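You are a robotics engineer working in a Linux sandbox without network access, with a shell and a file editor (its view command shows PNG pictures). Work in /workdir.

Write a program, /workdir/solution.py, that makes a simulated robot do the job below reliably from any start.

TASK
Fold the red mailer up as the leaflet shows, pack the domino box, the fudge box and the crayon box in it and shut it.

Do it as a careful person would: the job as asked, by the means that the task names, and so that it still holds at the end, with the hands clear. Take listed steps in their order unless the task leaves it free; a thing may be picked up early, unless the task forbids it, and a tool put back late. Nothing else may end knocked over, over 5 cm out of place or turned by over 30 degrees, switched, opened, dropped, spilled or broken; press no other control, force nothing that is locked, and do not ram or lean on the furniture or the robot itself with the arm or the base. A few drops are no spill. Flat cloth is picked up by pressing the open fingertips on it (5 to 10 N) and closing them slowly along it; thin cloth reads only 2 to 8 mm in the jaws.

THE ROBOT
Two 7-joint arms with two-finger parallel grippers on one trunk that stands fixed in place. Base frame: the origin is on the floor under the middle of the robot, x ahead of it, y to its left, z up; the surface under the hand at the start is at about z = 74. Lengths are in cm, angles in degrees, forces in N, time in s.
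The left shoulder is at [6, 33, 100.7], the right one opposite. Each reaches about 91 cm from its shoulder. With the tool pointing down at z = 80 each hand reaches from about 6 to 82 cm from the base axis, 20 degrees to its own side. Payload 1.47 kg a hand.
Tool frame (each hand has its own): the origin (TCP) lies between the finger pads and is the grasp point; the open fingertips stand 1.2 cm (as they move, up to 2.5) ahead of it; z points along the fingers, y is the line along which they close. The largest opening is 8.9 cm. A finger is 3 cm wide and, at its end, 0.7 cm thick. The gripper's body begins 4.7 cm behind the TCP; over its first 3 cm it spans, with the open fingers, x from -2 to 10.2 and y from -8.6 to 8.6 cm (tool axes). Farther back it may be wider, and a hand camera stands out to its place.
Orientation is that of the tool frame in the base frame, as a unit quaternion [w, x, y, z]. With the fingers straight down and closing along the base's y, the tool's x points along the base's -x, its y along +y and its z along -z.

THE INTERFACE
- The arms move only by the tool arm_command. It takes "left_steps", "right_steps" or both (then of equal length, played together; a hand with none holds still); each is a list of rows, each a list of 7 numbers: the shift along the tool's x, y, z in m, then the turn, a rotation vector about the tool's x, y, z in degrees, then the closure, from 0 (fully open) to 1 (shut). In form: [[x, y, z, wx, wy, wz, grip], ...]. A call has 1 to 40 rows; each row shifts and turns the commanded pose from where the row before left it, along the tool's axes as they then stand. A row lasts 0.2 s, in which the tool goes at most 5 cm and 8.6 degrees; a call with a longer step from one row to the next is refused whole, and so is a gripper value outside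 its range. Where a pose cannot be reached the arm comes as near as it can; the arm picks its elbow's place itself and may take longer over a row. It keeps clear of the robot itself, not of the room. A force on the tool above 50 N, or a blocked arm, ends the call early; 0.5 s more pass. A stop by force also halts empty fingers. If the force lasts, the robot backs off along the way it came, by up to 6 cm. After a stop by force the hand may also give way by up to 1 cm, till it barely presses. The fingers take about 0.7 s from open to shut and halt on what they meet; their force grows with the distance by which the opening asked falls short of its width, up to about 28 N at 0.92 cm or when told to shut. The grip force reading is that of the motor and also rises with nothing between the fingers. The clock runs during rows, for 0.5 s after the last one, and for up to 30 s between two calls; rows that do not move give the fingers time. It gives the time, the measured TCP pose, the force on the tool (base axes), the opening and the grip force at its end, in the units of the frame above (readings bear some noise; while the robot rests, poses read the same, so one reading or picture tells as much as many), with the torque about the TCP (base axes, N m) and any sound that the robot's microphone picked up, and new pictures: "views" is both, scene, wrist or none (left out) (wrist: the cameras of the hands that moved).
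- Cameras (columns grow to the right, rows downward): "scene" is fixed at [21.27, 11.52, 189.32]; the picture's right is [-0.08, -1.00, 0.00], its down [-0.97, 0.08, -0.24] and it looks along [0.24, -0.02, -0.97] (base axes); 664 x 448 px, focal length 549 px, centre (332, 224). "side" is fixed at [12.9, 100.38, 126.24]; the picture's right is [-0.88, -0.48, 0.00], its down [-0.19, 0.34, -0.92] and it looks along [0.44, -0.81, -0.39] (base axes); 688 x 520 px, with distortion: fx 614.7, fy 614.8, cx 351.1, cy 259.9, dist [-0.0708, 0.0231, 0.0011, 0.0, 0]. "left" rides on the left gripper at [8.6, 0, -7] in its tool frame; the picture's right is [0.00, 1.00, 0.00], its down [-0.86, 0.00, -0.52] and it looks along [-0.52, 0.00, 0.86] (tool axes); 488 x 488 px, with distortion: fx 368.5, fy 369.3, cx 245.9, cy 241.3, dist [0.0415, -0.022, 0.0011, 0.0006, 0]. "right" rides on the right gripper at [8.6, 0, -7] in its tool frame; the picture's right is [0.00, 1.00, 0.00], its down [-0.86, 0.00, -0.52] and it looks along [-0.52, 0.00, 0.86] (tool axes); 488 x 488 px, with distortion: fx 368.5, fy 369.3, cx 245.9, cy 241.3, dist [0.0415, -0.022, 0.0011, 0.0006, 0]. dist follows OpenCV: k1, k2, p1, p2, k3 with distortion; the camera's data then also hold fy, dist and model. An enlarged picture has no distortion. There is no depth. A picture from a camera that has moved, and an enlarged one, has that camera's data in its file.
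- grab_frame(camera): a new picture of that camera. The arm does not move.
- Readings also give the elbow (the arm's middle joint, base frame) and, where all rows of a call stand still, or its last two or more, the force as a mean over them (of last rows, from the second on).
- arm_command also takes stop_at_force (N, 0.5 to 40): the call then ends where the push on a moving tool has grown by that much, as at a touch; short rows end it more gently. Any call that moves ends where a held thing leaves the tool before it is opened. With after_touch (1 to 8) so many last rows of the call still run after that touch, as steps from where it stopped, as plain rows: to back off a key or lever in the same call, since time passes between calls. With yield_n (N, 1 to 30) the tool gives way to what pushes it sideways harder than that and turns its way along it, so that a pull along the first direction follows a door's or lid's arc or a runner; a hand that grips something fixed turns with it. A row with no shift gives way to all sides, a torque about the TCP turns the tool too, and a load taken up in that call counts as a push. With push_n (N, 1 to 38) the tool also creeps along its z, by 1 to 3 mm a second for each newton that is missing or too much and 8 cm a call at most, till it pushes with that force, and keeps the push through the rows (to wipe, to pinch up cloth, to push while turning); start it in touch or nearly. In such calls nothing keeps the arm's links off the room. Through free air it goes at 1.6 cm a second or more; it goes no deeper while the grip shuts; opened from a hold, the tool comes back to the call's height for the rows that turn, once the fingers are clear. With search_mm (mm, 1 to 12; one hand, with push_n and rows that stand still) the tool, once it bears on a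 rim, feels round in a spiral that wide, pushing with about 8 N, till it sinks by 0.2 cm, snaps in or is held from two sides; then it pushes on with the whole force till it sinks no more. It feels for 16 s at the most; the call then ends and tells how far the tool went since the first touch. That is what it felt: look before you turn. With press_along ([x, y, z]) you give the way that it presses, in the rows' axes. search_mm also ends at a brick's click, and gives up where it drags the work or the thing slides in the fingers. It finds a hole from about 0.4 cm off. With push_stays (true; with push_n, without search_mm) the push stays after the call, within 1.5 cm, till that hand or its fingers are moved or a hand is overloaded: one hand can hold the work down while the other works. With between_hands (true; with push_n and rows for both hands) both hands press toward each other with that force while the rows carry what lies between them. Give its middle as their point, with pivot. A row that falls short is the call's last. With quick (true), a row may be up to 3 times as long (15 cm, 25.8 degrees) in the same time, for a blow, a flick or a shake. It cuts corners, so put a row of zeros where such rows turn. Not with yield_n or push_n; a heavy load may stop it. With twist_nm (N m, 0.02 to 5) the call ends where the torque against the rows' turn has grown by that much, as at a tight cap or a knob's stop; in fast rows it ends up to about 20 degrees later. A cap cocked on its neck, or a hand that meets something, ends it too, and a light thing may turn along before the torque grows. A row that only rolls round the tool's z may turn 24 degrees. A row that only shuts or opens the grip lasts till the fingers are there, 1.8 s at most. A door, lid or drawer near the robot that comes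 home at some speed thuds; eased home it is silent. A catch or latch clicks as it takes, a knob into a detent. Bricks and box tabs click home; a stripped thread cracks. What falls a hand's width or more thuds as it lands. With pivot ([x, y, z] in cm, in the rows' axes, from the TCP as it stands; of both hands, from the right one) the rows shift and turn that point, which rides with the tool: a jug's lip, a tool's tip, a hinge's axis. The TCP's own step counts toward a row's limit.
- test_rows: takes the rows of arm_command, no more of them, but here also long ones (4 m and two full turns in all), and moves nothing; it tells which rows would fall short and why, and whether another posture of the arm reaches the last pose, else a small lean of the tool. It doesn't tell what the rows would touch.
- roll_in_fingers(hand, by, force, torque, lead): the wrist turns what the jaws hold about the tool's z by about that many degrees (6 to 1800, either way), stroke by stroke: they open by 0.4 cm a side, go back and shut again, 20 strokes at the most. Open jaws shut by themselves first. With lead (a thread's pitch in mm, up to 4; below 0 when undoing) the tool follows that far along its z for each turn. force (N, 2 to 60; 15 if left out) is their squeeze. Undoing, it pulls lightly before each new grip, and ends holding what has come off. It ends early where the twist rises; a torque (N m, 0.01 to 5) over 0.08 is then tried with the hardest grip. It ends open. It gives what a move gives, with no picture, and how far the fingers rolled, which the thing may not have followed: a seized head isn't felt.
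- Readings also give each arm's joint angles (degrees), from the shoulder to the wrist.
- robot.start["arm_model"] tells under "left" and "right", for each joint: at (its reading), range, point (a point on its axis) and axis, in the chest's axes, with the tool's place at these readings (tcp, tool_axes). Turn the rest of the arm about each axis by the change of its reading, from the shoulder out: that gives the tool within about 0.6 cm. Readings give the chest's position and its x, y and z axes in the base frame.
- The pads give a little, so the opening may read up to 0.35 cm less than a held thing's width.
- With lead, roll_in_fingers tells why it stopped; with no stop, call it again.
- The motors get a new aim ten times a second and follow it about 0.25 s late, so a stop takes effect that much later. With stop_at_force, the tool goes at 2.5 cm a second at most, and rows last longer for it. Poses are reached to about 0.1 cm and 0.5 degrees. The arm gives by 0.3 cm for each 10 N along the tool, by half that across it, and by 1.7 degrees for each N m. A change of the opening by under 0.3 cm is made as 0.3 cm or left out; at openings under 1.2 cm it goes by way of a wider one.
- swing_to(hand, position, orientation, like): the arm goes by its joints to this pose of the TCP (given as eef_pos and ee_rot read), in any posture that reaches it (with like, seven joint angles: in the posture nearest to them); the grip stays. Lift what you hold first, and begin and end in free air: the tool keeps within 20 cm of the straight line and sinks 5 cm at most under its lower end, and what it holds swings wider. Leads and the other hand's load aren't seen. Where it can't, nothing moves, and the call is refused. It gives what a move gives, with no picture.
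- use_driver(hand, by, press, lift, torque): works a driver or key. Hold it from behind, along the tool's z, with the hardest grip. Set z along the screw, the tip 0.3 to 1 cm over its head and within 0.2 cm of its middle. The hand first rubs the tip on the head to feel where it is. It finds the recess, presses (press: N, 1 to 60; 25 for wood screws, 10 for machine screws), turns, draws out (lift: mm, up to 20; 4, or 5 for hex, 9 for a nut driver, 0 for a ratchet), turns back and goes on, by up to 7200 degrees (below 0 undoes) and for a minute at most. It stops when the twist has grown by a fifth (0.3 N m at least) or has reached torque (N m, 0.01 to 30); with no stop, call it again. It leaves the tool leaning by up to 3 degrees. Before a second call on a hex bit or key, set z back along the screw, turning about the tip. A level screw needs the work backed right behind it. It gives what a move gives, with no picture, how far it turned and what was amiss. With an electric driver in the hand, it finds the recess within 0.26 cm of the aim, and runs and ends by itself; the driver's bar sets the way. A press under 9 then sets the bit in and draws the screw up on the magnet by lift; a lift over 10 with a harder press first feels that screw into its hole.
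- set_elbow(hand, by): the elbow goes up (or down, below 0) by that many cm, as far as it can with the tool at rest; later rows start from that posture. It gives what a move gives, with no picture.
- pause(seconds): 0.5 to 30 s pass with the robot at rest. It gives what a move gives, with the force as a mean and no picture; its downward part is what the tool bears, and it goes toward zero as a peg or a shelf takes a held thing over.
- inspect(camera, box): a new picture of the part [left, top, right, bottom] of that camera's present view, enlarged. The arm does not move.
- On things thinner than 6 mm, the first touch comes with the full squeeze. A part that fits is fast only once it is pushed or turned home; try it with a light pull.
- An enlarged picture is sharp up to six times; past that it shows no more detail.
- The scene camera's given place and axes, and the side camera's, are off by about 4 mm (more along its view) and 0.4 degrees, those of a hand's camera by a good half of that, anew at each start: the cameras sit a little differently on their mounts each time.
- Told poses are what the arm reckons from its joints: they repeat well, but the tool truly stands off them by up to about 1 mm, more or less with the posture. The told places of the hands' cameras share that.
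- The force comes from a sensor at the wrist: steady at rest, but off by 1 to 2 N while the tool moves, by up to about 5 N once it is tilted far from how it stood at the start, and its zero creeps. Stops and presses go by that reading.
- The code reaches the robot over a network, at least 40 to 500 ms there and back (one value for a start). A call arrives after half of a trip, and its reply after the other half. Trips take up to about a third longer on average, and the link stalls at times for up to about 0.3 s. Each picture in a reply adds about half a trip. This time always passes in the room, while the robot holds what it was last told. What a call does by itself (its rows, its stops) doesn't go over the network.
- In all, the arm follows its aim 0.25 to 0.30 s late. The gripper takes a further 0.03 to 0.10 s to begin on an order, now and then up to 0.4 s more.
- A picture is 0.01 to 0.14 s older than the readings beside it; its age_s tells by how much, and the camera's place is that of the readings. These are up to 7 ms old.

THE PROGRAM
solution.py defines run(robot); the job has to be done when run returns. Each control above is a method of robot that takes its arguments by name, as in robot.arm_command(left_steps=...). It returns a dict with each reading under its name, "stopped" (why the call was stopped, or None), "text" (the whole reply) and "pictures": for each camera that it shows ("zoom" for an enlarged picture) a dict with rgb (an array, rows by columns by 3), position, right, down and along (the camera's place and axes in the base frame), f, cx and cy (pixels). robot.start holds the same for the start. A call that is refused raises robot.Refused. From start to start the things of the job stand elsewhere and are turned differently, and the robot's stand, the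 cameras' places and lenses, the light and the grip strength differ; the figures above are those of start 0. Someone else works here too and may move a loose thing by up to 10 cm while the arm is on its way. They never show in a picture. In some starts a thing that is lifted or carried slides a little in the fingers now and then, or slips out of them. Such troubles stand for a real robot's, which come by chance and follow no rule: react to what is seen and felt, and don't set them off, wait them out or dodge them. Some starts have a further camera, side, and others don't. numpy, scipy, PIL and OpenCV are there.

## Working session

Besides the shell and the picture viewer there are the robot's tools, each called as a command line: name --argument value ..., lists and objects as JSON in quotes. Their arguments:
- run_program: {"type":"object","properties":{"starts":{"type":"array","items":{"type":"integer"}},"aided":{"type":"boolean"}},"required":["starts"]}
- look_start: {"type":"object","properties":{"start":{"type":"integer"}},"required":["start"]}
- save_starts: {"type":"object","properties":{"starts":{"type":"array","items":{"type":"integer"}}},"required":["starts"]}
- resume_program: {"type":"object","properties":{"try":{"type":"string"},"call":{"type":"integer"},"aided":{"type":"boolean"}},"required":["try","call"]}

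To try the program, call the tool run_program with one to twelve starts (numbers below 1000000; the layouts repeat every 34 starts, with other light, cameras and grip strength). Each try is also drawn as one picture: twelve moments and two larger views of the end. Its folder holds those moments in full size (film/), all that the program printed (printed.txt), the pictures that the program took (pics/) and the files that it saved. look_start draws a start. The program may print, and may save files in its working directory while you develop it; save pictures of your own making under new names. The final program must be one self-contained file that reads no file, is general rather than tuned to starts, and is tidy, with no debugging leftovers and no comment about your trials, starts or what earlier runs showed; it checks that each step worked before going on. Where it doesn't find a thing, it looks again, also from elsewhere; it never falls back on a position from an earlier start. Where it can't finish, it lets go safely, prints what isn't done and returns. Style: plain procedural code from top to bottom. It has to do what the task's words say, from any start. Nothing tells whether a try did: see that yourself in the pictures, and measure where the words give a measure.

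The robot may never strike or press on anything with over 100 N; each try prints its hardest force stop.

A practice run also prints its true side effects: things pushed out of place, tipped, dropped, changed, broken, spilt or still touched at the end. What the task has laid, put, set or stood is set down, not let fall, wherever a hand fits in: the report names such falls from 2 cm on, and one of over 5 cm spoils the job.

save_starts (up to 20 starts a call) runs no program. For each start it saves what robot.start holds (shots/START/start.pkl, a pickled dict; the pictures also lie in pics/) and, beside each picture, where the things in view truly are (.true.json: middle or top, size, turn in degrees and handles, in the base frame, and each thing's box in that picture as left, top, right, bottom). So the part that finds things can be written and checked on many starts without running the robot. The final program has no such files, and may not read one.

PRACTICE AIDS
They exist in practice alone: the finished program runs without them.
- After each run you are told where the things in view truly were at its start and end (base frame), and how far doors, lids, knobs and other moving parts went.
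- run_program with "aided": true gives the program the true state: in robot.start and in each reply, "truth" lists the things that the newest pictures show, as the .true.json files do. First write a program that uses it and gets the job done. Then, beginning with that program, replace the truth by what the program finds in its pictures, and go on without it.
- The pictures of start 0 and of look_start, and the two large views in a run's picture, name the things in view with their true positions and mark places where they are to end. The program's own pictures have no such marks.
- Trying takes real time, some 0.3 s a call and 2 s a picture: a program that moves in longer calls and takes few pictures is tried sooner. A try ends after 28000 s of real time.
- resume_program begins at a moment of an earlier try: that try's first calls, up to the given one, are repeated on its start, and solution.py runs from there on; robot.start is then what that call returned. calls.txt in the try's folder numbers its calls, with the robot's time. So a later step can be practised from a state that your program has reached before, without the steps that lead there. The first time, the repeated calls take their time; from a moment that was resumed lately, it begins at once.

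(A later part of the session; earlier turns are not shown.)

run_program --starts '[1,17,18,24,26,27]' --aided true

```text
start 1: the program ran to its end; ended at 716 s after 323 calls; force stops 0; side effects: none; picture: runs/050_start1/film.png
truly, at the start (base frame, cm): red mailer middle [38.3, 5.7, 74.1], turned -86.0 degrees; domino box middle [58.8, -34.5, 74.8], turned 57.0 degrees; red mailer inside top [38.7, 5.7, 74.3], turned -86.0 degrees; fudge box middle [52.0, 35.5, 74.8], turned -50.0 degrees; crayon box middle [57.6, -18.3, 74.8], turned 158.0 degrees; red mailer left back ear middle [46.2, 16.5, 74.1], turned to 0.0 degrees (shut 90.0, open 0.0); red mailer left outer wall middle [37.5, 17.6, 74.1], turned to -0.0 degrees (shut 90.0, open 0.0); red mailer left wall top middle [37.2, 21.6, 74.1], turned to 0.0 degrees (shut 90.0, open 0.0); red mailer left inner wall middle [36.9, 25.5, 74.1], turned to 0.0 degrees (shut 90.0, open 0.0); red mailer back wall middle [47.1, 6.3, 74.1], turned to -0.0 degrees (shut 90.0, open 0.0); red mailer right inner wall middle [39.7, -14.2, 74.1], turned to 0.0 degrees (shut 90.0, open 0.0); red mailer left lid wing middle [54.9, 16.7, 74.1], turned to 0.0 degrees (shut 90.0, open 0.0); red mailer right wall top middle [39.5, -10.3, 74.1], turned to 0.0 degrees (shut 90.0, open 0.0); red mailer left front ear middle [29.0, 15.3, 74.1], turned to -0.0 degrees (shut 90.0, open 0.0); red mailer right outer wall middle [39.2, -6.3, 74.1], turned to -0.0 degrees (shut 90.0, open 0.0); red mailer lid middle [55.7, 6.9, 74.1], turned to -0.0 degrees (shut 90.0, open 0.0)
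truly, at the end (base frame, cm): red mailer middle [50.5, -1.0, 74.1], turned -73.0 degrees; domino box middle [50.1, -0.8, 75.1], turned 108.0 degrees; red mailer inside top [50.9, -0.8, 74.3], turned -73.0 degrees; fudge box middle [50.0, -0.9, 76.7], turned -72.0 degrees; crayon box middle [50.0, -0.8, 78.3], turned -72.0 degrees
truly, parts that move: red mailer left back ear turns from 90 (shut) to 0 (open) degrees: 0 at the start, -0.9 to 169.4 on the way, 89.5 at the end; red mailer left outer wall turns from 90 (shut) to 0 (open) degrees: -0 at the start, -0 to 90.3 on the way, 89.6 at the end; red mailer left wall top turns from 90 (shut) to 0 (open) degrees: 0 at the start, 0 to 99.2 on the way, 89.1 at the end; red mailer left inner wall turns from 90 (shut) to 0 (open) degrees: 0 at the start, 0 to 110.2 on the way, 90.3 at the end; red mailer back wall turns from 90 (shut) to 0 (open) degrees: -0 at the start, -0.1 to 91 on the way, 90.9 at the end; red mailer right inner wall turns from 90 (shut) to 0 (open) degrees: 0 at the start, 0 to 99.1 on the way, 87.3 at the end; red mailer left lid wing turns from 90 (shut) to 0 (open) degrees: 0 at the start, 0 to 172 on the way, 92.8 at the end; red mailer right wall top turns from 90 (shut) to 0 (open) degrees: 0 at the start, 0 to 99.3 on the way, 92.1 at the end
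Trouble while shutting the lid: the lid has sprung open again.
Trouble while shutting the lid: the lid has sprung open again.
Not done: shutting the lid

start 17: the program ran to its end; ended at 920 s after 386 calls; force stops 0; side effects: none; picture: runs/050_start17/film.png
truly, at the start (base frame, cm): red mailer middle [44.8, 6.5, 74.1], turned 143.0 degrees; domino box middle [49.3, -34.3, 74.8], turned 4.0 degrees; red mailer inside top [44.5, 6.1, 74.3], turned 143.0 degrees; fudge box middle [64.6, 32.4, 74.8], turned -178.0 degrees; crayon box middle [70.6, -18.6, 74.8], turned -96.0 degrees; red mailer left lid wing middle [42.3, -13.4, 74.1], turned to 0.0 degrees (shut 90.0, open 0.0); red mailer right front ear middle [41.7, 19.5, 74.1], turned to -0.0 degrees (shut 90.0, open 0.0); red mailer front wall middle [50.0, 13.5, 74.1], turned to -0.0 degrees (shut 90.0, open 0.0); red mailer right outer wall middle [35.1, 13.6, 74.1], turned to -0.0 degrees (shut 90.0, open 0.0); red mailer left back ear middle [47.8, -6.6, 74.1], turned to 0.0 degrees (shut 90.0, open 0.0); red mailer right wall top middle [31.9, 16.0, 74.1], turned to -0.0 degrees (shut 90.0, open 0.0); red mailer lid middle [34.3, -7.5, 74.1], turned to -0.0 degrees (shut 90.0, open 0.0); red mailer tuck flap middle [29.4, -14.2, 74.1], turned to -0.0 degrees (shut 90.0, open 0.0); red mailer right inner wall middle [28.8, 18.3, 74.1], turned to -0.0 degrees (shut 90.0, open 0.0); red mailer back wall middle [39.5, -0.6, 74.1], turned to -0.0 degrees (shut 90.0, open 0.0); red mailer right back ear middle [31.4, 5.7, 74.1], turned to 0.0 degrees (shut 90.0, open 0.0)
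truly, at the end (base frame, cm): red mailer middle [50.7, 0.1, 74.1], turned -73.0 degrees; domino box middle [50.1, 0.4, 75.1], turned 109.0 degrees; red mailer inside top [51.0, 0.2, 74.3], turned -73.0 degrees; fudge box middle [50.3, 0.5, 76.7], turned 108.0 degrees; crayon box middle [50.2, 0.6, 78.3], turned -72.0 degrees
truly, parts that move: red mailer left lid wing turns from 90 (shut) to 0 (open) degrees: 0 at the start, 0 to 172 on the way, 94.1 at the end; red mailer right front ear turns from 90 (shut) to 0 (open) degrees: -0 at the start, -0.3 to 172 on the way, 89.5 at the end; red mailer front wall turns from 90 (shut) to 0 (open) degrees: -0 at the start, -0 to 90.5 on the way, 90.4 at the end; red mailer right outer wall turns from 90 (shut) to 0 (open) degrees: -0 at the start, -0.1 to 90.3 on the way, 89.6 at the end; red mailer left back ear turns from 90 (shut) to 0 (open) degrees: 0 at the start, -1.1 to 171 on the way, 89.5 at the end; red mailer right wall top turns from 90 (shut) to 0 (open) degrees: -0 at the start, -0 to 99.3 on the way, 92.4 at the end; red mailer lid turns from 90 (shut) to 0 (open) degrees: -0 at the start, -81.1 to 86.4 on the way, 50.1 at the end; red mailer tuck flap turns from 90 (shut) to 0 (open) degrees: -0 at the start, -1.9 to 101.7 on the way, 52.1 at the end
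Trouble while shutting the lid: the lid has sprung open again.
Trouble while shutting the lid: the lid has sprung open again.
Not done: shutting the lid

start 18: the program ran to its end; ended at 1019 s after 371 calls; force stops 0; side effects: none; picture: runs/050_start18/film.png
truly, at the start (base frame, cm): red mailer middle [43.6, 12.0, 74.1], turned 56.0 degrees; domino box middle [31.9, -15.1, 74.8], turned 107.0 degrees; red mailer inside top [43.3, 12.2, 74.3], turned 56.0 degrees; fudge box middle [41.9, 46.1, 74.8], turned 154.0 degrees; crayon box middle [40.8, -14.4, 74.8], turned 97.0 degrees; red mailer right back ear middle [42.2, 25.3, 74.1], turned to 0.0 degrees (shut 90.0, open 0.0); red mailer right lid wing middle [34.8, 29.9, 74.1], turned to 0.0 degrees (shut 90.0, open 0.0); red mailer back wall middle [36.3, 16.9, 74.1], turned to -0.0 degrees (shut 90.0, open 0.0); red mailer lid middle [29.2, 21.7, 74.1], turned to -0.0 degrees (shut 90.0, open 0.0); red mailer right outer wall middle [50.3, 21.9, 74.1], turned to -0.0 degrees (shut 90.0, open 0.0); red mailer right wall top middle [52.6, 25.2, 74.1], turned to 0.0 degrees (shut 90.0, open 0.0); red mailer right inner wall middle [54.7, 28.5, 74.1], turned to 0.0 degrees (shut 90.0, open 0.0); red mailer tuck flap middle [22.3, 26.3, 74.1], turned to -0.0 degrees (shut 90.0, open 0.0); red mailer left back ear middle [30.7, 8.3, 74.1], turned to 0.0 degrees (shut 90.0, open 0.0); red mailer left lid wing middle [23.7, 13.5, 74.1], turned to 0.0 degrees (shut 90.0, open 0.0); red mailer right front ear middle [56.5, 15.7, 74.1], turned to -0.0 degrees (shut 90.0, open 0.0)
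truly, at the end (base frame, cm): red mailer middle [47.6, 0.5, 74.1], turned -89.0 degrees; domino box middle [47.4, 0.6, 75.1], turned 92.0 degrees; red mailer inside top [48.0, 0.5, 74.3], turned -89.0 degrees; fudge box middle [47.4, 0.8, 76.7], turned 91.0 degrees; crayon box middle [47.5, 0.5, 78.3], turned 92.0 degrees
truly, parts that move: red mailer right back ear turns from 90 (shut) to 0 (open) degrees: 0 at the start, -1.2 to 166.5 on the way, 89.5 at the end; red mailer right lid wing turns from 90 (shut) to 0 (open) degrees: 0 at the start, 0 to 172 on the way, 95.4 at the end; red mailer back wall turns from 90 (shut) to 0 (open) degrees: -0 at the start, -0.2 to 91 on the way, 91 at the end; red mailer lid turns from 90 (shut) to 0 (open) degrees: -0 at the start, -79 to 90 on the way, 90 at the end; red mailer right outer wall turns from 90 (shut) to 0 (open) degrees: -0 at the start, -0 to 90.3 on the way, 89.6 at the end; red mailer right wall top turns from 90 (shut) to 0 (open) degrees: 0 at the start, 0 to 99.2 on the way, 88.6 at the end; red mailer right inner wall turns from 90 (shut) to 0 (open) degrees: 0 at the start, 0 to 109.9 on the way, 90.9 at the end; red mailer tuck flap turns from 90 (shut) to 0 (open) degrees: -0 at the start, -0.2 to 113.9 on the way, 89.7 at the end
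The mailer is folded, packed and shut.

start 24: the program ran to its end; ended at 1011 s after 410 calls; force stops 0; side effects: none; picture: runs/050_start24/film.png
truly, at the start (base frame, cm): red mailer middle [47.2, 7.1, 74.1], turned -61.0 degrees; domino box middle [56.7, -21.5, 74.8], turned -175.0 degrees; red mailer inside top [47.5, 7.3, 74.3], turned -61.0 degrees; fudge box middle [49.7, 47.5, 74.8], turned -47.0 degrees; crayon box middle [77.3, -5.9, 74.8], turned 115.0 degrees; red mailer left lid wing middle [57.6, 24.1, 74.1], turned to 0.0 degrees (shut 90.0, open 0.0); red mailer left back ear middle [49.8, 20.3, 74.1], turned to 0.0 degrees (shut 90.0, open 0.0); red mailer lid middle [62.5, 15.5, 74.1], turned to -0.0 degrees (shut 90.0, open 0.0); red mailer tuck flap middle [69.7, 19.4, 74.1], turned to -0.0 degrees (shut 90.0, open 0.0); red mailer right wall top middle [54.8, -6.9, 74.1], turned to 0.0 degrees (shut 90.0, open 0.0); red mailer right inner wall middle [56.7, -10.3, 74.1], turned to 0.0 degrees (shut 90.0, open 0.0); red mailer right outer wall middle [52.9, -3.4, 74.1], turned to -0.0 degrees (shut 90.0, open 0.0); red mailer right front ear middle [44.5, -6.1, 74.1], turned to -0.0 degrees (shut 90.0, open 0.0); red mailer back wall middle [54.9, 11.3, 74.1], turned to -0.0 degrees (shut 90.0, open 0.0); red mailer left wall top middle [39.5, 21.1, 74.1], turned to 0.0 degrees (shut 90.0, open 0.0); red mailer left outer wall middle [41.4, 17.6, 74.1], turned to -0.0 degrees (shut 90.0, open 0.0)
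truly, at the end (base frame, cm): red mailer middle [48.9, 1.2, 74.1], turned -86.0 degrees; domino box middle [48.9, 1.1, 75.1], turned -84.0 degrees; red mailer inside top [49.3, 1.2, 74.3], turned -86.0 degrees; fudge box middle [48.9, 1.2, 76.7], turned -85.0 degrees; crayon box middle [48.8, 1.3, 78.3], turned 95.0 degrees
truly, parts that move: red mailer left lid wing turns from 90 (shut) to 0 (open) degrees: 0 at the start, 0 to 172 on the way, 95.8 at the end; red mailer left back ear turns from 90 (shut) to 0 (open) degrees: 0 at the start, -1 to 172 on the way, 89.5 at the end; red mailer lid turns from 90 (shut) to 0 (open) degrees: -0 at the start, -78.9 to 89.9 on the way, 89.9 at the end; red mailer tuck flap turns from 90 (shut) to 0 (open) degrees: -0 at the start, -0.1 to 114.1 on the way, 89.8 at the end; red mailer right wall top turns from 90 (shut) to 0 (open) degrees: 0 at the start, 0 to 99.3 on the way, 92.2 at the end; red mailer right inner wall turns from 90 (shut) to 0 (open) degrees: 0 at the start, -0.1 to 110.2 on the way, 87.2 at the end; red mailer right outer wall turns from 90 (shut) to 0 (open) degrees: -0 at the start, -0.1 to 90.4 on the way, 89.6 at the end; red mailer right front ear turns from 90 (shut) to 0 (open) degrees: -0 at the start, -0.5 to 172 on the way, 89.5 at the end
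The mailer is folded, packed and shut.

start 26: the program ran to its end; ended at 875 s after 392 calls; force stops 0; side effects: none; picture: runs/050_start26/film.png
truly, at the start (base frame, cm): red mailer middle [54.4, -9.6, 74.1], turned 23.0 degrees; domino box middle [54.4, -29.4, 74.8], turned -156.0 degrees; red mailer inside top [54.3, -9.3, 74.3], turned 23.0 degrees; fudge box middle [66.8, 45.6, 74.8], turned -49.0 degrees; crayon box middle [82.5, -10.1, 74.8], turned 14.0 degrees; red mailer left front ear middle [48.4, -21.6, 74.1], turned to -0.0 degrees (shut 90.0, open 0.0); red mailer front wall middle [57.9, -17.7, 74.1], turned to -0.0 degrees (shut 90.0, open 0.0); red mailer left outer wall middle [43.4, -14.3, 74.1], turned to -0.0 degrees (shut 90.0, open 0.0); red mailer left wall top middle [39.7, -15.9, 74.1], turned to -0.0 degrees (shut 90.0, open 0.0); red mailer tuck flap middle [44.4, 14.0, 74.1], turned to -0.0 degrees (shut 90.0, open 0.0); red mailer left inner wall middle [36.1, -17.4, 74.1], turned to -0.0 degrees (shut 90.0, open 0.0); red mailer right front ear middle [67.3, -13.6, 74.1], turned to -0.0 degrees (shut 90.0, open 0.0); red mailer lid middle [47.6, 6.4, 74.1], turned to -0.0 degrees (shut 90.0, open 0.0); red mailer left back ear middle [41.6, -5.7, 74.1], turned to 0.0 degrees (shut 90.0, open 0.0); red mailer back wall middle [51.0, -1.5, 74.1], turned to -0.0 degrees (shut 90.0, open 0.0); red mailer left lid wing middle [38.6, 2.5, 74.1], turned to 0.0 degrees (shut 90.0, open 0.0)
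truly, at the end (base frame, cm): red mailer middle [49.5, -1.2, 74.1], turned -73.0 degrees; domino box middle [48.9, -0.7, 75.1], turned -72.0 degrees; red mailer inside top [49.9, -1.1, 74.3], turned -73.0 degrees; fudge box middle [49.0, -0.5, 76.7], turned -72.0 degrees; crayon box middle [49.3, -0.5, 78.3], turned 108.0 degrees
truly, parts that move: red mailer left front ear turns from 90 (shut) to 0 (open) degrees: -0 at the start, -0.4 to 172 on the way, 89.5 at the end; red mailer front wall turns from 90 (shut) to 0 (open) degrees: -0 at the start, -0.3 to 90.5 on the way, 90.3 at the end; red mailer left outer wall turns from 90 (shut) to 0 (open) degrees: -0 at the start, -0.1 to 90.3 on the way, 89.6 at the end; red mailer left wall top turns from 90 (shut) to 0 (open) degrees: -0 at the start, -0 to 99.1 on the way, 89.7 at the end; red mailer tuck flap turns from 90 (shut) to 0 (open) degrees: -0 at the start, -2.8 to 101.9 on the way, 51.7 at the end; red mailer left inner wall turns from 90 (shut) to 0 (open) degrees: -0 at the start, -0 to 107.8 on the way, 89.7 at the end; red mailer right front ear turns from 90 (shut) to 0 (open) degrees: -0 at the start, -0.9 to 172 on the way, 89.5 at the end; red mailer lid turns from 90 (shut) to 0 (open) degrees: -0 at the start, -81.9 to 86.3 on the way, 49.9 at the end
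Trouble while shutting the lid: the lid has sprung open again.
Trouble while shutting the lid: the lid has sprung open again.
Not done: shutting the lid

start 27: the program ran to its end; ended at 211 s after 95 calls; force stops 0; side effects: none; picture: runs/050_start27/film.png
truly, at the start (base frame, cm): red mailer middle [55.9, 8.4, 74.1], turned -88.0 degrees; domino box middle [54.0, -32.3, 74.8], turned -5.0 degrees; red mailer inside top [56.3, 8.4, 74.3], turned -88.0 degrees; fudge box middle [66.6, 36.1, 74.8], turned -144.0 degrees; crayon box middle [71.4, -13.2, 74.8], turned -159.0 degrees; red mailer left front ear middle [46.9, 18.4, 74.1], turned to -0.0 degrees (shut 90.0, open 0.0); red mailer left wall top middle [55.4, 24.4, 74.1], turned to 0.0 degrees (shut 90.0, open 0.0); red mailer left outer wall middle [55.5, 20.4, 74.1], turned to -0.0 degrees (shut 90.0, open 0.0); red mailer front wall middle [47.1, 8.1, 74.1], turned to 0.0 degrees (shut 90.0, open 0.0); red mailer left inner wall middle [55.3, 28.3, 74.1], turned to 0.0 degrees (shut 90.0, open 0.0); red mailer right inner wall middle [56.4, -11.5, 74.1], turned to 0.0 degrees (shut 90.0, open 0.0); red mailer right front ear middle [47.5, -2.1, 74.1], turned to -0.0 degrees (shut 90.0, open 0.0); red mailer right wall top middle [56.3, -7.6, 74.1], turned to 0.0 degrees (shut 90.0, open 0.0); red mailer right outer wall middle [56.2, -3.6, 74.1], turned to -0.0 degrees (shut 90.0, open 0.0); red mailer left back ear middle [64.2, 18.9, 74.1], turned to 0.0 degrees (shut 90.0, open 0.0); red mailer back wall middle [64.7, 8.6, 74.1], turned to -0.0 degrees (shut 90.0, open 0.0)
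truly, at the end (base frame, cm): red mailer middle [45.5, -0.1, 74.2], turned -88.0 degrees; domino box middle [50.0, -40.1, 74.8], turned 90.0 degrees; red mailer inside top [45.9, -0.1, 74.3], turned -88.0 degrees; fudge box middle [66.6, 36.1, 74.8], turned -144.0 degrees; crayon box middle [59.5, -40.2, 74.8], turned -90.0 degrees
truly, parts that move: red mailer left front ear turns from 90 (shut) to 0 (open) degrees: -0 at the start, -0 to 0.1 on the way, 0.1 at the end; red mailer left wall top turns from 90 (shut) to 0 (open) degrees: 0 at the start, 0 to 1 on the way, 0.9 at the end; red mailer left outer wall turns from 90 (shut) to 0 (open) degrees: -0 at the start, -0 to -0 on the way, -0 at the end; red mailer front wall turns from 90 (shut) to 0 (open) degrees: 0 at the start, -0.2 to 0.1 on the way, 0.1 at the end; red mailer left inner wall turns from 90 (shut) to 0 (open) degrees: 0 at the start, 0 to 0 on the way, -0 at the end; red mailer right inner wall turns from 90 (shut) to 0 (open) degrees: 0 at the start, 0 to 0 on the way, -0 at the end; red mailer right front ear turns from 90 (shut) to 0 (open) degrees: -0 at the start, -0.5 to -0 on the way, 0 at the end; red mailer right wall top turns from 90 (shut) to 0 (open) degrees: 0 at the start, 0 to 0 on the way, 0 at the end
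Trouble while raising the front wall: the fingers missed the front wall.
Not done: raising the front wall, raising the back wall, folding the ears in, closing the left wall, closing the right wall, folding the lid's wings, folding the tuck flap, packing the domino box, packing the fudge box, packing the crayon box, shutting the lid
```

```bash
cd /workdir; python3 dev/sum.py 50 | cut -c1-170 | grep -v " CK "; python3 dev/sum.py 50 | grep " CK " | grep -v "CK 1 " | grep "(\|[ ,]-\?\.[4-9]\|[0-9]\.[0-9],"
```

```text
## 050_start1 Trouble while shutting the lid: the lid has sprung open again. Trouble while shutting the 
## 050_start17 Trouble while shutting the lid: the lid has sprung open again. Trouble while shutting the 
## 050_start18 The mailer is folded, packed and shut. 
## 050_start24 The mailer is folded, packed and shut. 
## 050_start26 Trouble while shutting the lid: the lid has sprung open again. Trouble while shutting the 
## 050_start27 Trouble while raising the front wall: the fingers missed the front wall. Not done: raising
87 FAIL the fingers missed the front wall
  80 CK 2 t 157.8 -.2,-.4,0
  101 CK 3 t 225.7 -.3,-.4,0 -.2,-.4,0
  136 CK 4 t 322.2 -.2,-.4,0 -.3,-.4,0 -.3,-.4,-0
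  156 CK 5 t 361.0 -.4,-.3,-0
  211 CK 7 t 477.6 -.2,-.2,0 -.3,-.1,0(.74) -.3,-.1,0(.74) -.3,-.1,0(.74) -.3,-.6,0 -.3,-.6,0 -.3,-.6,0
  274 CK 7 t 651.3 .1,.0,0 -.3,.1,0(.67) -.3,.1,0(.67) -.3,.1,0(.67) -.0,-.2,-3(.78) -.0,-.3,-4 -.0,-.4,-4
  305 CK 9 t 723.3 -.2,-.0,0 -.2,-.0,0 -.2,-.0,0 -.2,-.0,0 -.2,-.0,0 -.2,-.0,0 -.3,-.0,0 -.3,-.0,0 -.3,-.0,-0(.56) -.3,-.0,-0
  322 CK 10 t 761.6 -.2,-.1,0 -.2,-.1,0 -.2,-.1,0 -.2,-.1,0 -.2,-.1,0 -.3,-.1,0 -.2,-.1,0(.75) -.3,-.1,0 -.3,-.1,0 -.3,-.1,-0
  298 CK 8 t 813.1 -.0,.1,0 .0,.1,-0(.70) -.0,.1,0 -.0,.1,0 -.0,.1,0
  314 CK 9 t 859.4 -.0,.1,0 .0,.1,-0(.71) -.0,.1,0 -.0,.1,0 -.0,.1,0 -.0,.1,0 .0,.1,-0(.70) -.0,.1,0 -.0,.1,0 -.0,.1,0
  331 CK 10 t 902.6 -.0,.0,1 -.0,.0,1 -.0,.0,1 -.0,.0,1 .0,.1,0(.72) -.0,.0,0 -.0,.0,0 -.0,.0,0 -.0,.0,0 -.0,.0,0
  138 CK 2 t 283.8 -.3,-.6,0
  159 CK 3 t 350.2 -.3,-.6,0 -.3,-.6,-0
  195 CK 4 t 449.7 -.4,-.6,0 -.3,-.6,0 -.2,-.6,-0
  214 CK 5 t 488.2 -.2,-.5,-0
  246 CK 6 t 541.0 -.2,-.4,-0
  271 CK 7 t 603.3 -.1,-.2,0 -.5,-.2,0 -.5,-.2,0 -.5,-.2,0 -.5,-.6,-0
  287 CK 8 t 635.8 -.5,-.5,0(.74) -.4,-.7,0 -.5,-.5,-0(.69) -.5,-.3,-0(.40) -.5,-.6,-0(.69)
  307 CK 9 t 678.8 -.4,-.7,0 -.4,-.9,0 -.5,-.5,-0(.75) -.5,-.5,-0(.47) -.5,-.5,-0(.74) -.5,-.2,-0(.71) -.5,-.2,-0(.71) -.5,-.2,-0(.71) -.5,-.2,-0(.74) -.6,-.2,-0(.70) -.6,-.3,-4(.61) -.6,-.3,-4(.60) -.6,-.3,-4(.62) -.6,-.7,-4(.60) -.6,-.3,-4(.62) -.3,-.2,4(.63) -.2,-.3,4(.71) -.3,-.2,4(.63) -.3,-.2,4(.63) -.2,-.3,4(.66) -.6,-.2,-0(.72) -.5,-.2,-0(.72) -.6,-.2,-0(.72) -.4,-.2,0 -.6,-.2,0(.72) -.4,-.7,0 -.5,-.2,-0(.71) -.5,-.5,-0(.69) -.5,-.3,-0(.68) -.5,-.4,-0(.69)
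  324 CK 10 t 716.5 -.5,-.1,0 -.5,-.1,-0(.76) -.5,-.1,-0(.76) -.5,-.1,-0(.76) -.5,-.1,-0(.76) -.5,-.1,0(.75) -.6,-.1,0(.76) -.6,-.1,0(.75) -.5,-.1,-0(.52) -.5,-.1,0(.75)
  345 CK 11 t 760.0 -.5,-.1,0(.77) -.5,-.1,-0(.54) -.5,-.1,0(.78) -.5,-.1,0(.77) -.5,-.1,0(.78) -.6,-.1,0(.77) -.6,-.1,0(.76) -.6,-.1,0(.74) -.6,-.1,0(.76) -.6,-.1,0(.78) -.6,-.1,0(.54) -.6,-.1,0 -.6,-.1,0 -.6,-.1,0(.79) -.6,-.1,0 -.6,-.2,-10(.29) -.6,-.2,-10(.30) -.6,-.2,-10(.30) -.5,-.2,-10(.30) -.5,-.2,-10(.30) .9,-.4,22(.18) .9,-.4,22(.18) .9,-.4,22(.18) .9,-.4,22(.20) .8,-.5,22(.18) -.5,-.1,0(.77) -.5,-.1,-0(.77) -.5,-.1,0(.79) -.5,-.1,0(.77) -.5,-.1,0(.79)
```

```bash
cd /workdir
for s in 1 17 26 18 24; do echo "# $s"; sed -n '/===== shut/,$p' runs/050_start$s/log.txt | grep "shut_lid:[0-9]* " | grep -v "SW\|park" | head -6 | tail -5 | sed 's/  */ /g;s/\S*shut_lid//' | cut -c1-110; done; python3 dev/sum.py 50.27 62-87 | cut -c1-150 | sed 's/g0.0 //g'
```

```text
# 1
284 :1223 |l[ 7.9 -1. 7.4] g0.0 F[ 2 -1 0] M[0.5 0.2] 0 t0 
285 :1228 |r[ 1. 16.4 18.5] g5.2 F[0 0 1] M[0.6 0.3] 1 t0 T55
287 :1229 |r[ 1. -1.7 9.6] g5.0 F[ 1 -2 1] M[0.5 1.7] 7 t0 L70 T79 lT89 lI90
288 :1230 |r[-0.1 -3.5 7. ] g6.2 F[ 2 -1 8] M[0.5 1.7] 7 t0 L86 T42
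289 :1231 |r[-0. -3.7 12.7] g6.0 F[-1 0 0] M[0.5 1.7] 7 t0 L55 T50
# 17
349 :1223 |l[ 8. -1. 7.4] g0.0 F[ 0 1 -1] M[0.5 0. ] 0 t0 
350 :1228 |r[ 1.1 16.5 18.4] g5.2 F[0 0 1] M[0.6 0. ] 0 t0 T54 lT90 lI89
352 :1229 |r[ 1.1 -1.7 9.7] g5.0 F[ 1 -2 1] M[0.4 1.9] 7 t0 L70 T76
353 :1230 |r[ 0. -3.5 7.1] g6.1 F[ 2 -1 6] M[0.5 1.8] 6 t0 L86 T42
354 :1231 |r[ 0. -3.7 12.7] g6.0 F[ 0 -1 0] M[0.5 1.8] 6 t0 L55 T49
# 26
355 :1223 |l[ 8. -1. 7.3] g0.0 F[1 0 0] M[0.5 0.1] -0 t0 
356 :1228 |r[ 1.1 16.1 18.7] g5.2 F[1 1 0] M[0.6 0.1] 1 t0 lT91
358 :1229 |r[ 1.2 -1.6 9.6] g5.0 F[ 2 -1 2] M[0.5 1.6] 7 t0 L70 T83 lI89
359 :1230 |r[ 0.1 -3.5 7. ] g6.1 F[3 0 7] M[0.4 1.6] 7 t0 L86 T43 rT91
360 :1231 |r[ 0.1 -3.7 12.6] g6.0 F[1 1 0] M[0.4 1.6] 7 t0 L55 T50
# 18
356 :1223 |l[ 7.8 -1. 7.9] g0.0 F[ 1 -3 13] 
357 :1228 |r[ 1.1 16.7 18.3] g5.2 F[0 0 0] T54
359 :1229 |r[ 1. -1.6 9.6] g5.0 F[ 0 -2 1] L63 T114
360 :1230 |r[-0. -3.6 6.7] g5.9 F[0 0 2] L90 T90
361 :1231 |r[ 0.1 -3.7 12.7] g5.9 F[0 0 0] 
# 24
394 :1223 |l[ 7.8 -0.9 8. ] g0.0 F[ 0 -3 13] 
395 :1228 |r[ 1. 16.2 18.6] g5.1 F[0 0 0] 
397 :1229 |r[ 1.1 -1.7 9.7] g4.9 F[ 0 -2 2] L62 T114 rT92
398 :1230 |r[-0. -3.7 6.7] g6.1 F[0 1 3] L90 T90
399 :1231 |r[ 0. -3.7 12.7] g6.0 F[0 0 0] 
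## 050_start27 Trouble while raising the front wall: the fingers missed the front wall. Not done: raising
63 fit [43.3 0.4 -88.6] len134 sh0.98 err[0.37, -2.89] -0.6
63 fit [46.6 -40.5 91.9] len22 sh0.73
63 fit [63.7 35. 31.1] len10 sh0.38
63 fit [56.5 -41. 90.] len0 sh0.00
63 boxes d[46.6 -40.5 91.9]err[-3.4 -0.4 1.9] f[64. 35.5 40.]err[-2.6 -0.6 4.] c[56.5 -41. 90.]err[-3. -0.8 0.]
63 route edge 32.2 [43.3 0.4 -88.6 43.5 0.4 -88.6 43.5 0.5 -90. 42.2 0. -90.] work [47. 0. -90.]
64 slide_blank:835 |l[15.6 9.3 6.] F[0 0 0] M[-0.4 2.9] 1
65 slide_blank:835 |r[15.7 -9.2 6.1] F[1 0 0] M[-0.4 2.9] 0
66 fit [43.3 0.4 -88.6] len95 sh0.99 err[0.41, -2.9] -0.3
67 slide_blank:838 |l[15.7 9.2 0.8] F[0 0 1] |r[15.7 -9.2 0.8] F[1 0 0] M[-0.4 2.9] 0
68 slide_blank:840 |l[15.73, 9.24, 0.22] F[1 -1 5] |r[15.73, -9.19, 0.11] F[0 0 0] M[-0.4 2.9] 0
69 fit [43.3 0.4 -88.6] len99 sh1.00 err[0.41, -2.9] -0.3
70 slide_blank:843 |l[13.44, 7.0, 0.23] F[1 2 4] |r[13.47, -6.84, 0.28] F[4 -2 8] M[0.7 2.4] 2
71 slide_blank:846 |l[13.44, 6.92, 0.21] F[3 0 7] |r[13.44, -6.92, 0.26] F[5 -6 13] M[0.7 2.3] 2
72 slide_blank:846 |l[13.47, 6.82, 0.2] F[4 -3 11] |r[13.41, -7.0, 0.25] F[3 -8 17] M[0.6 2.2] 2
73 slide_blank:846 |l[13.46, 7.01, 0.22] F[4 -1 12] |r[13.53, -6.46, 0.24] F[7 0 17] M[0.7 2.5] 3
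74 slide_blank:846 |l[13.47, 7.32, 0.22] F[4 4 11] |r[13.27, -6.14, 0.26] F[4 6 16] M[0.5 2.9] 2
75 slide_blank:846 |l[13.48, 7.52, 0.21] F[4 5 11] |r[13.09, -6.01, 0.22] F[1 6 18] M[0.4 3.2] 2
76 slide_blank:847 |l[13.41, 7.41, 0.23] F[4 5 11] |r[13.09, -6.01, 0.22] F[3 6 18] M[0.4 3.1] 2
77 fit [42.5 -0.9 -88.3] len91 sh0.99 err[0.36, -2.82] -0.4
78 slide_blank:853 |l[13.72, 7.72, 0.22] F[-4 -6 13] |r[13.96, -7.35, 0.12] F[-3 4 9] M[0.4 2.7] 2
79 slide_blank:854 |l[15.6 9.2 5.5] F[0 0 0] |r[15.7 -9.2 5.6] F[0 0 0] M[0.1 2.9] 2
80 lay_blank_re:880 |l[3.4 -10.8 6.7] g6.0 F[0 0 0] M[0.1 2.9] 2
81 hold_down:341 |r[2.9 -0.9 3.7] F[0 -1 0] M[0.1 2.9] 2
82 hold_down:342 |r[3. -0.9 0.5] F[4 -3 16] M[0.1 2.9] 2
83 fit [43.1 0.5 -88.5] len117 sh1.00 err[-0.67, -2.4] -0.5
83 CK 1 t 180.7
83 ===== raise_front
84 raise_front:904 |l[3.4 -9.2 0.5] g6.0 F[0 0 0] M[0.1 2.9] 2
85 raise_front:905 |l[3.5 -5.6 6.6] g6.0 F[0 0 0] M[0. 2.9] 2
86 raise_front:906 |l[3.4 -6.2 2.] F[0 0 0] M[0. 2.9] 2
87 pinch:334 |l[3.4 -6.2 2.] F[0 0 0] M[0. 2.9] 2
87 FAIL the fingers missed the front wall
```

```bash
cd /workdir; f(){ grep "slide_blank:8\(40\|43\|46\|47\|53\) " runs/050_start$1/log.txt | sed 's/  */ /g;s/\S*>slide_blank:8//;s/g0.0 //g;s/ t0//;s/\[ /[/g' | cut -c1-110 | sed -n "$2"; }; echo 27; f 27 1,18p; echo 1; f 1 '1,2p;5p;7,8p'; echo 26; f 26 '$!d'; grep -c "slide_blank:840 " runs/050_start*/log.txt;  python3 dev/sum.py 50 | grep "CK 1 "
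```

```text
27
41 40 |l[15.71, 9.2, 0.13] F[0 0 0] |r[15.74, -9.19, 0.11] F[0 0 0] M[1. 0.3] 0 
43 43 |l[13.37, 6.86, 0.23] F[0 1 1] |r[13.46, -6.89, 0.23] F[2 -2 5] M[0.2 0.6] 1 
44 46 |l[13.29, 6.93, 0.23] F[0 2 4] |r[13.36, -6.63, 0.21] F[0 2 5] M[0.3 1.6] 1 
45 46 |l[13.31, 6.99, 0.22] F[0 3 6] |r[13.36, -6.57, 0.17] F[1 3 7] M[0.2 2.4] 0 
46 46 |l[13.55, 6.95, 0.2] F[3 0 10] |r[13.16, -6.76, 0.08] F[-2 1 6] M[-0.1 2.3] 0 
47 46 |l[13.58, 7.05, 0.22] F[5 1 11] |r[13.28, -6.8, -0.03] F[-3 1 5] M[-0.4 2.7] 0 
48 46 |l[13.62, 7.19, 0.23] F[4 2 11] |r[13.44, -6.84, -0.03] F[-2 0 4] M[-0.7 3. ] 1 
49 47 |l[13.46, 7.14, 0.21] F[4 2 12] |r[13.43, -6.85, -0.03] F[0 -2 6] M[-0.5 2.9] 1 
51 53 |l[13.86, 7.75, 0.22] F[-4 -4 12] |r[14.46, -7.88, -0.04] F[0 0 1] M[-0.9 4. ] 2 
68 40 |l[15.73, 9.24, 0.22] F[1 -1 5] |r[15.73, -9.19, 0.11] F[0 0 0] M[-0.4 2.9] 0 
70 43 |l[13.44, 7.0, 0.23] F[1 2 4] |r[13.47, -6.84, 0.28] F[4 -2 8] M[0.7 2.4] 2 
71 46 |l[13.44, 6.92, 0.21] F[3 0 7] |r[13.44, -6.92, 0.26] F[5 -6 13] M[0.7 2.3] 2 
72 46 |l[13.47, 6.82, 0.2] F[4 -3 11] |r[13.41, -7.0, 0.25] F[3 -8 17] M[0.6 2.2] 2 
73 46 |l[13.46, 7.01, 0.22] F[4 -1 12] |r[13.53, -6.46, 0.24] F[7 0 17] M[0.7 2.5] 3 
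74 46 |l[13.47, 7.32, 0.22] F[4 4 11] |r[13.27, -6.14, 0.26] F[4 6 16] M[0.5 2.9] 2 
75 46 |l[13.48, 7.52, 0.21] F[4 5 11] |r[13.09, -6.01, 0.22] F[1 6 18] M[0.4 3.2] 2 
76 47 |l[13.41, 7.41, 0.23] F[4 5 11] |r[13.09, -6.01, 0.22] F[3 6 18] M[0.4 3.1] 2 
78 53 |l[13.72, 7.72, 0.22] F[-4 -6 13] |r[13.96, -7.35, 0.12] F[-3 4 9] M[0.4 2.7] 2 
1
57 40 |l[15.79, 9.18, 0.06] F[0 0 0] |r[15.74, -9.2, 0.02] F[0 0 1] M[-0.4 0.7] 0 
59 43 |l[13.49, 6.91, 0.1] F[2 1 0] |r[13.38, -6.9, 0.18] F[1 -2 4] M[-0. 0.4] 1 
62 46 |l[13.39, 6.97, 0.08] F[2 1 0] |r[13.47, -6.67, 0.18] F[4 1 9] M[0.2 0.5] 2 
64 46 |l[13.74, 7.07, 0.1] F[6 3 0] |r[13.02, -6.48, 0.14] F[0 1 15] M[-0.2 0.6] 2 
65 47 |l[13.73, 7.05, 0.1] F[7 4 0] |r[13.03, -6.49, 0.13] F[3 -2 18] M[-0.2 0.6] 2 
26
runs/050_start1/log.txt:1
runs/050_start17/log.txt:4
runs/050_start18/log.txt:4
runs/050_start24/log.txt:5
runs/050_start26/log.txt:4
runs/050_start27/log.txt:2
  72 CK 1 t 139.0 -.1,-.4,0
  132 CK 1 t 286.7 -.1,-.1,0
  141 CK 1 t 363.6 -.1,-.0,0
  162 CK 1 t 376.5 -.1,.1,0
  130 CK 1 t 268.3 -.3,-.6,-0
  83 CK 1 t 180.7 -.7,-2.4,-0
```

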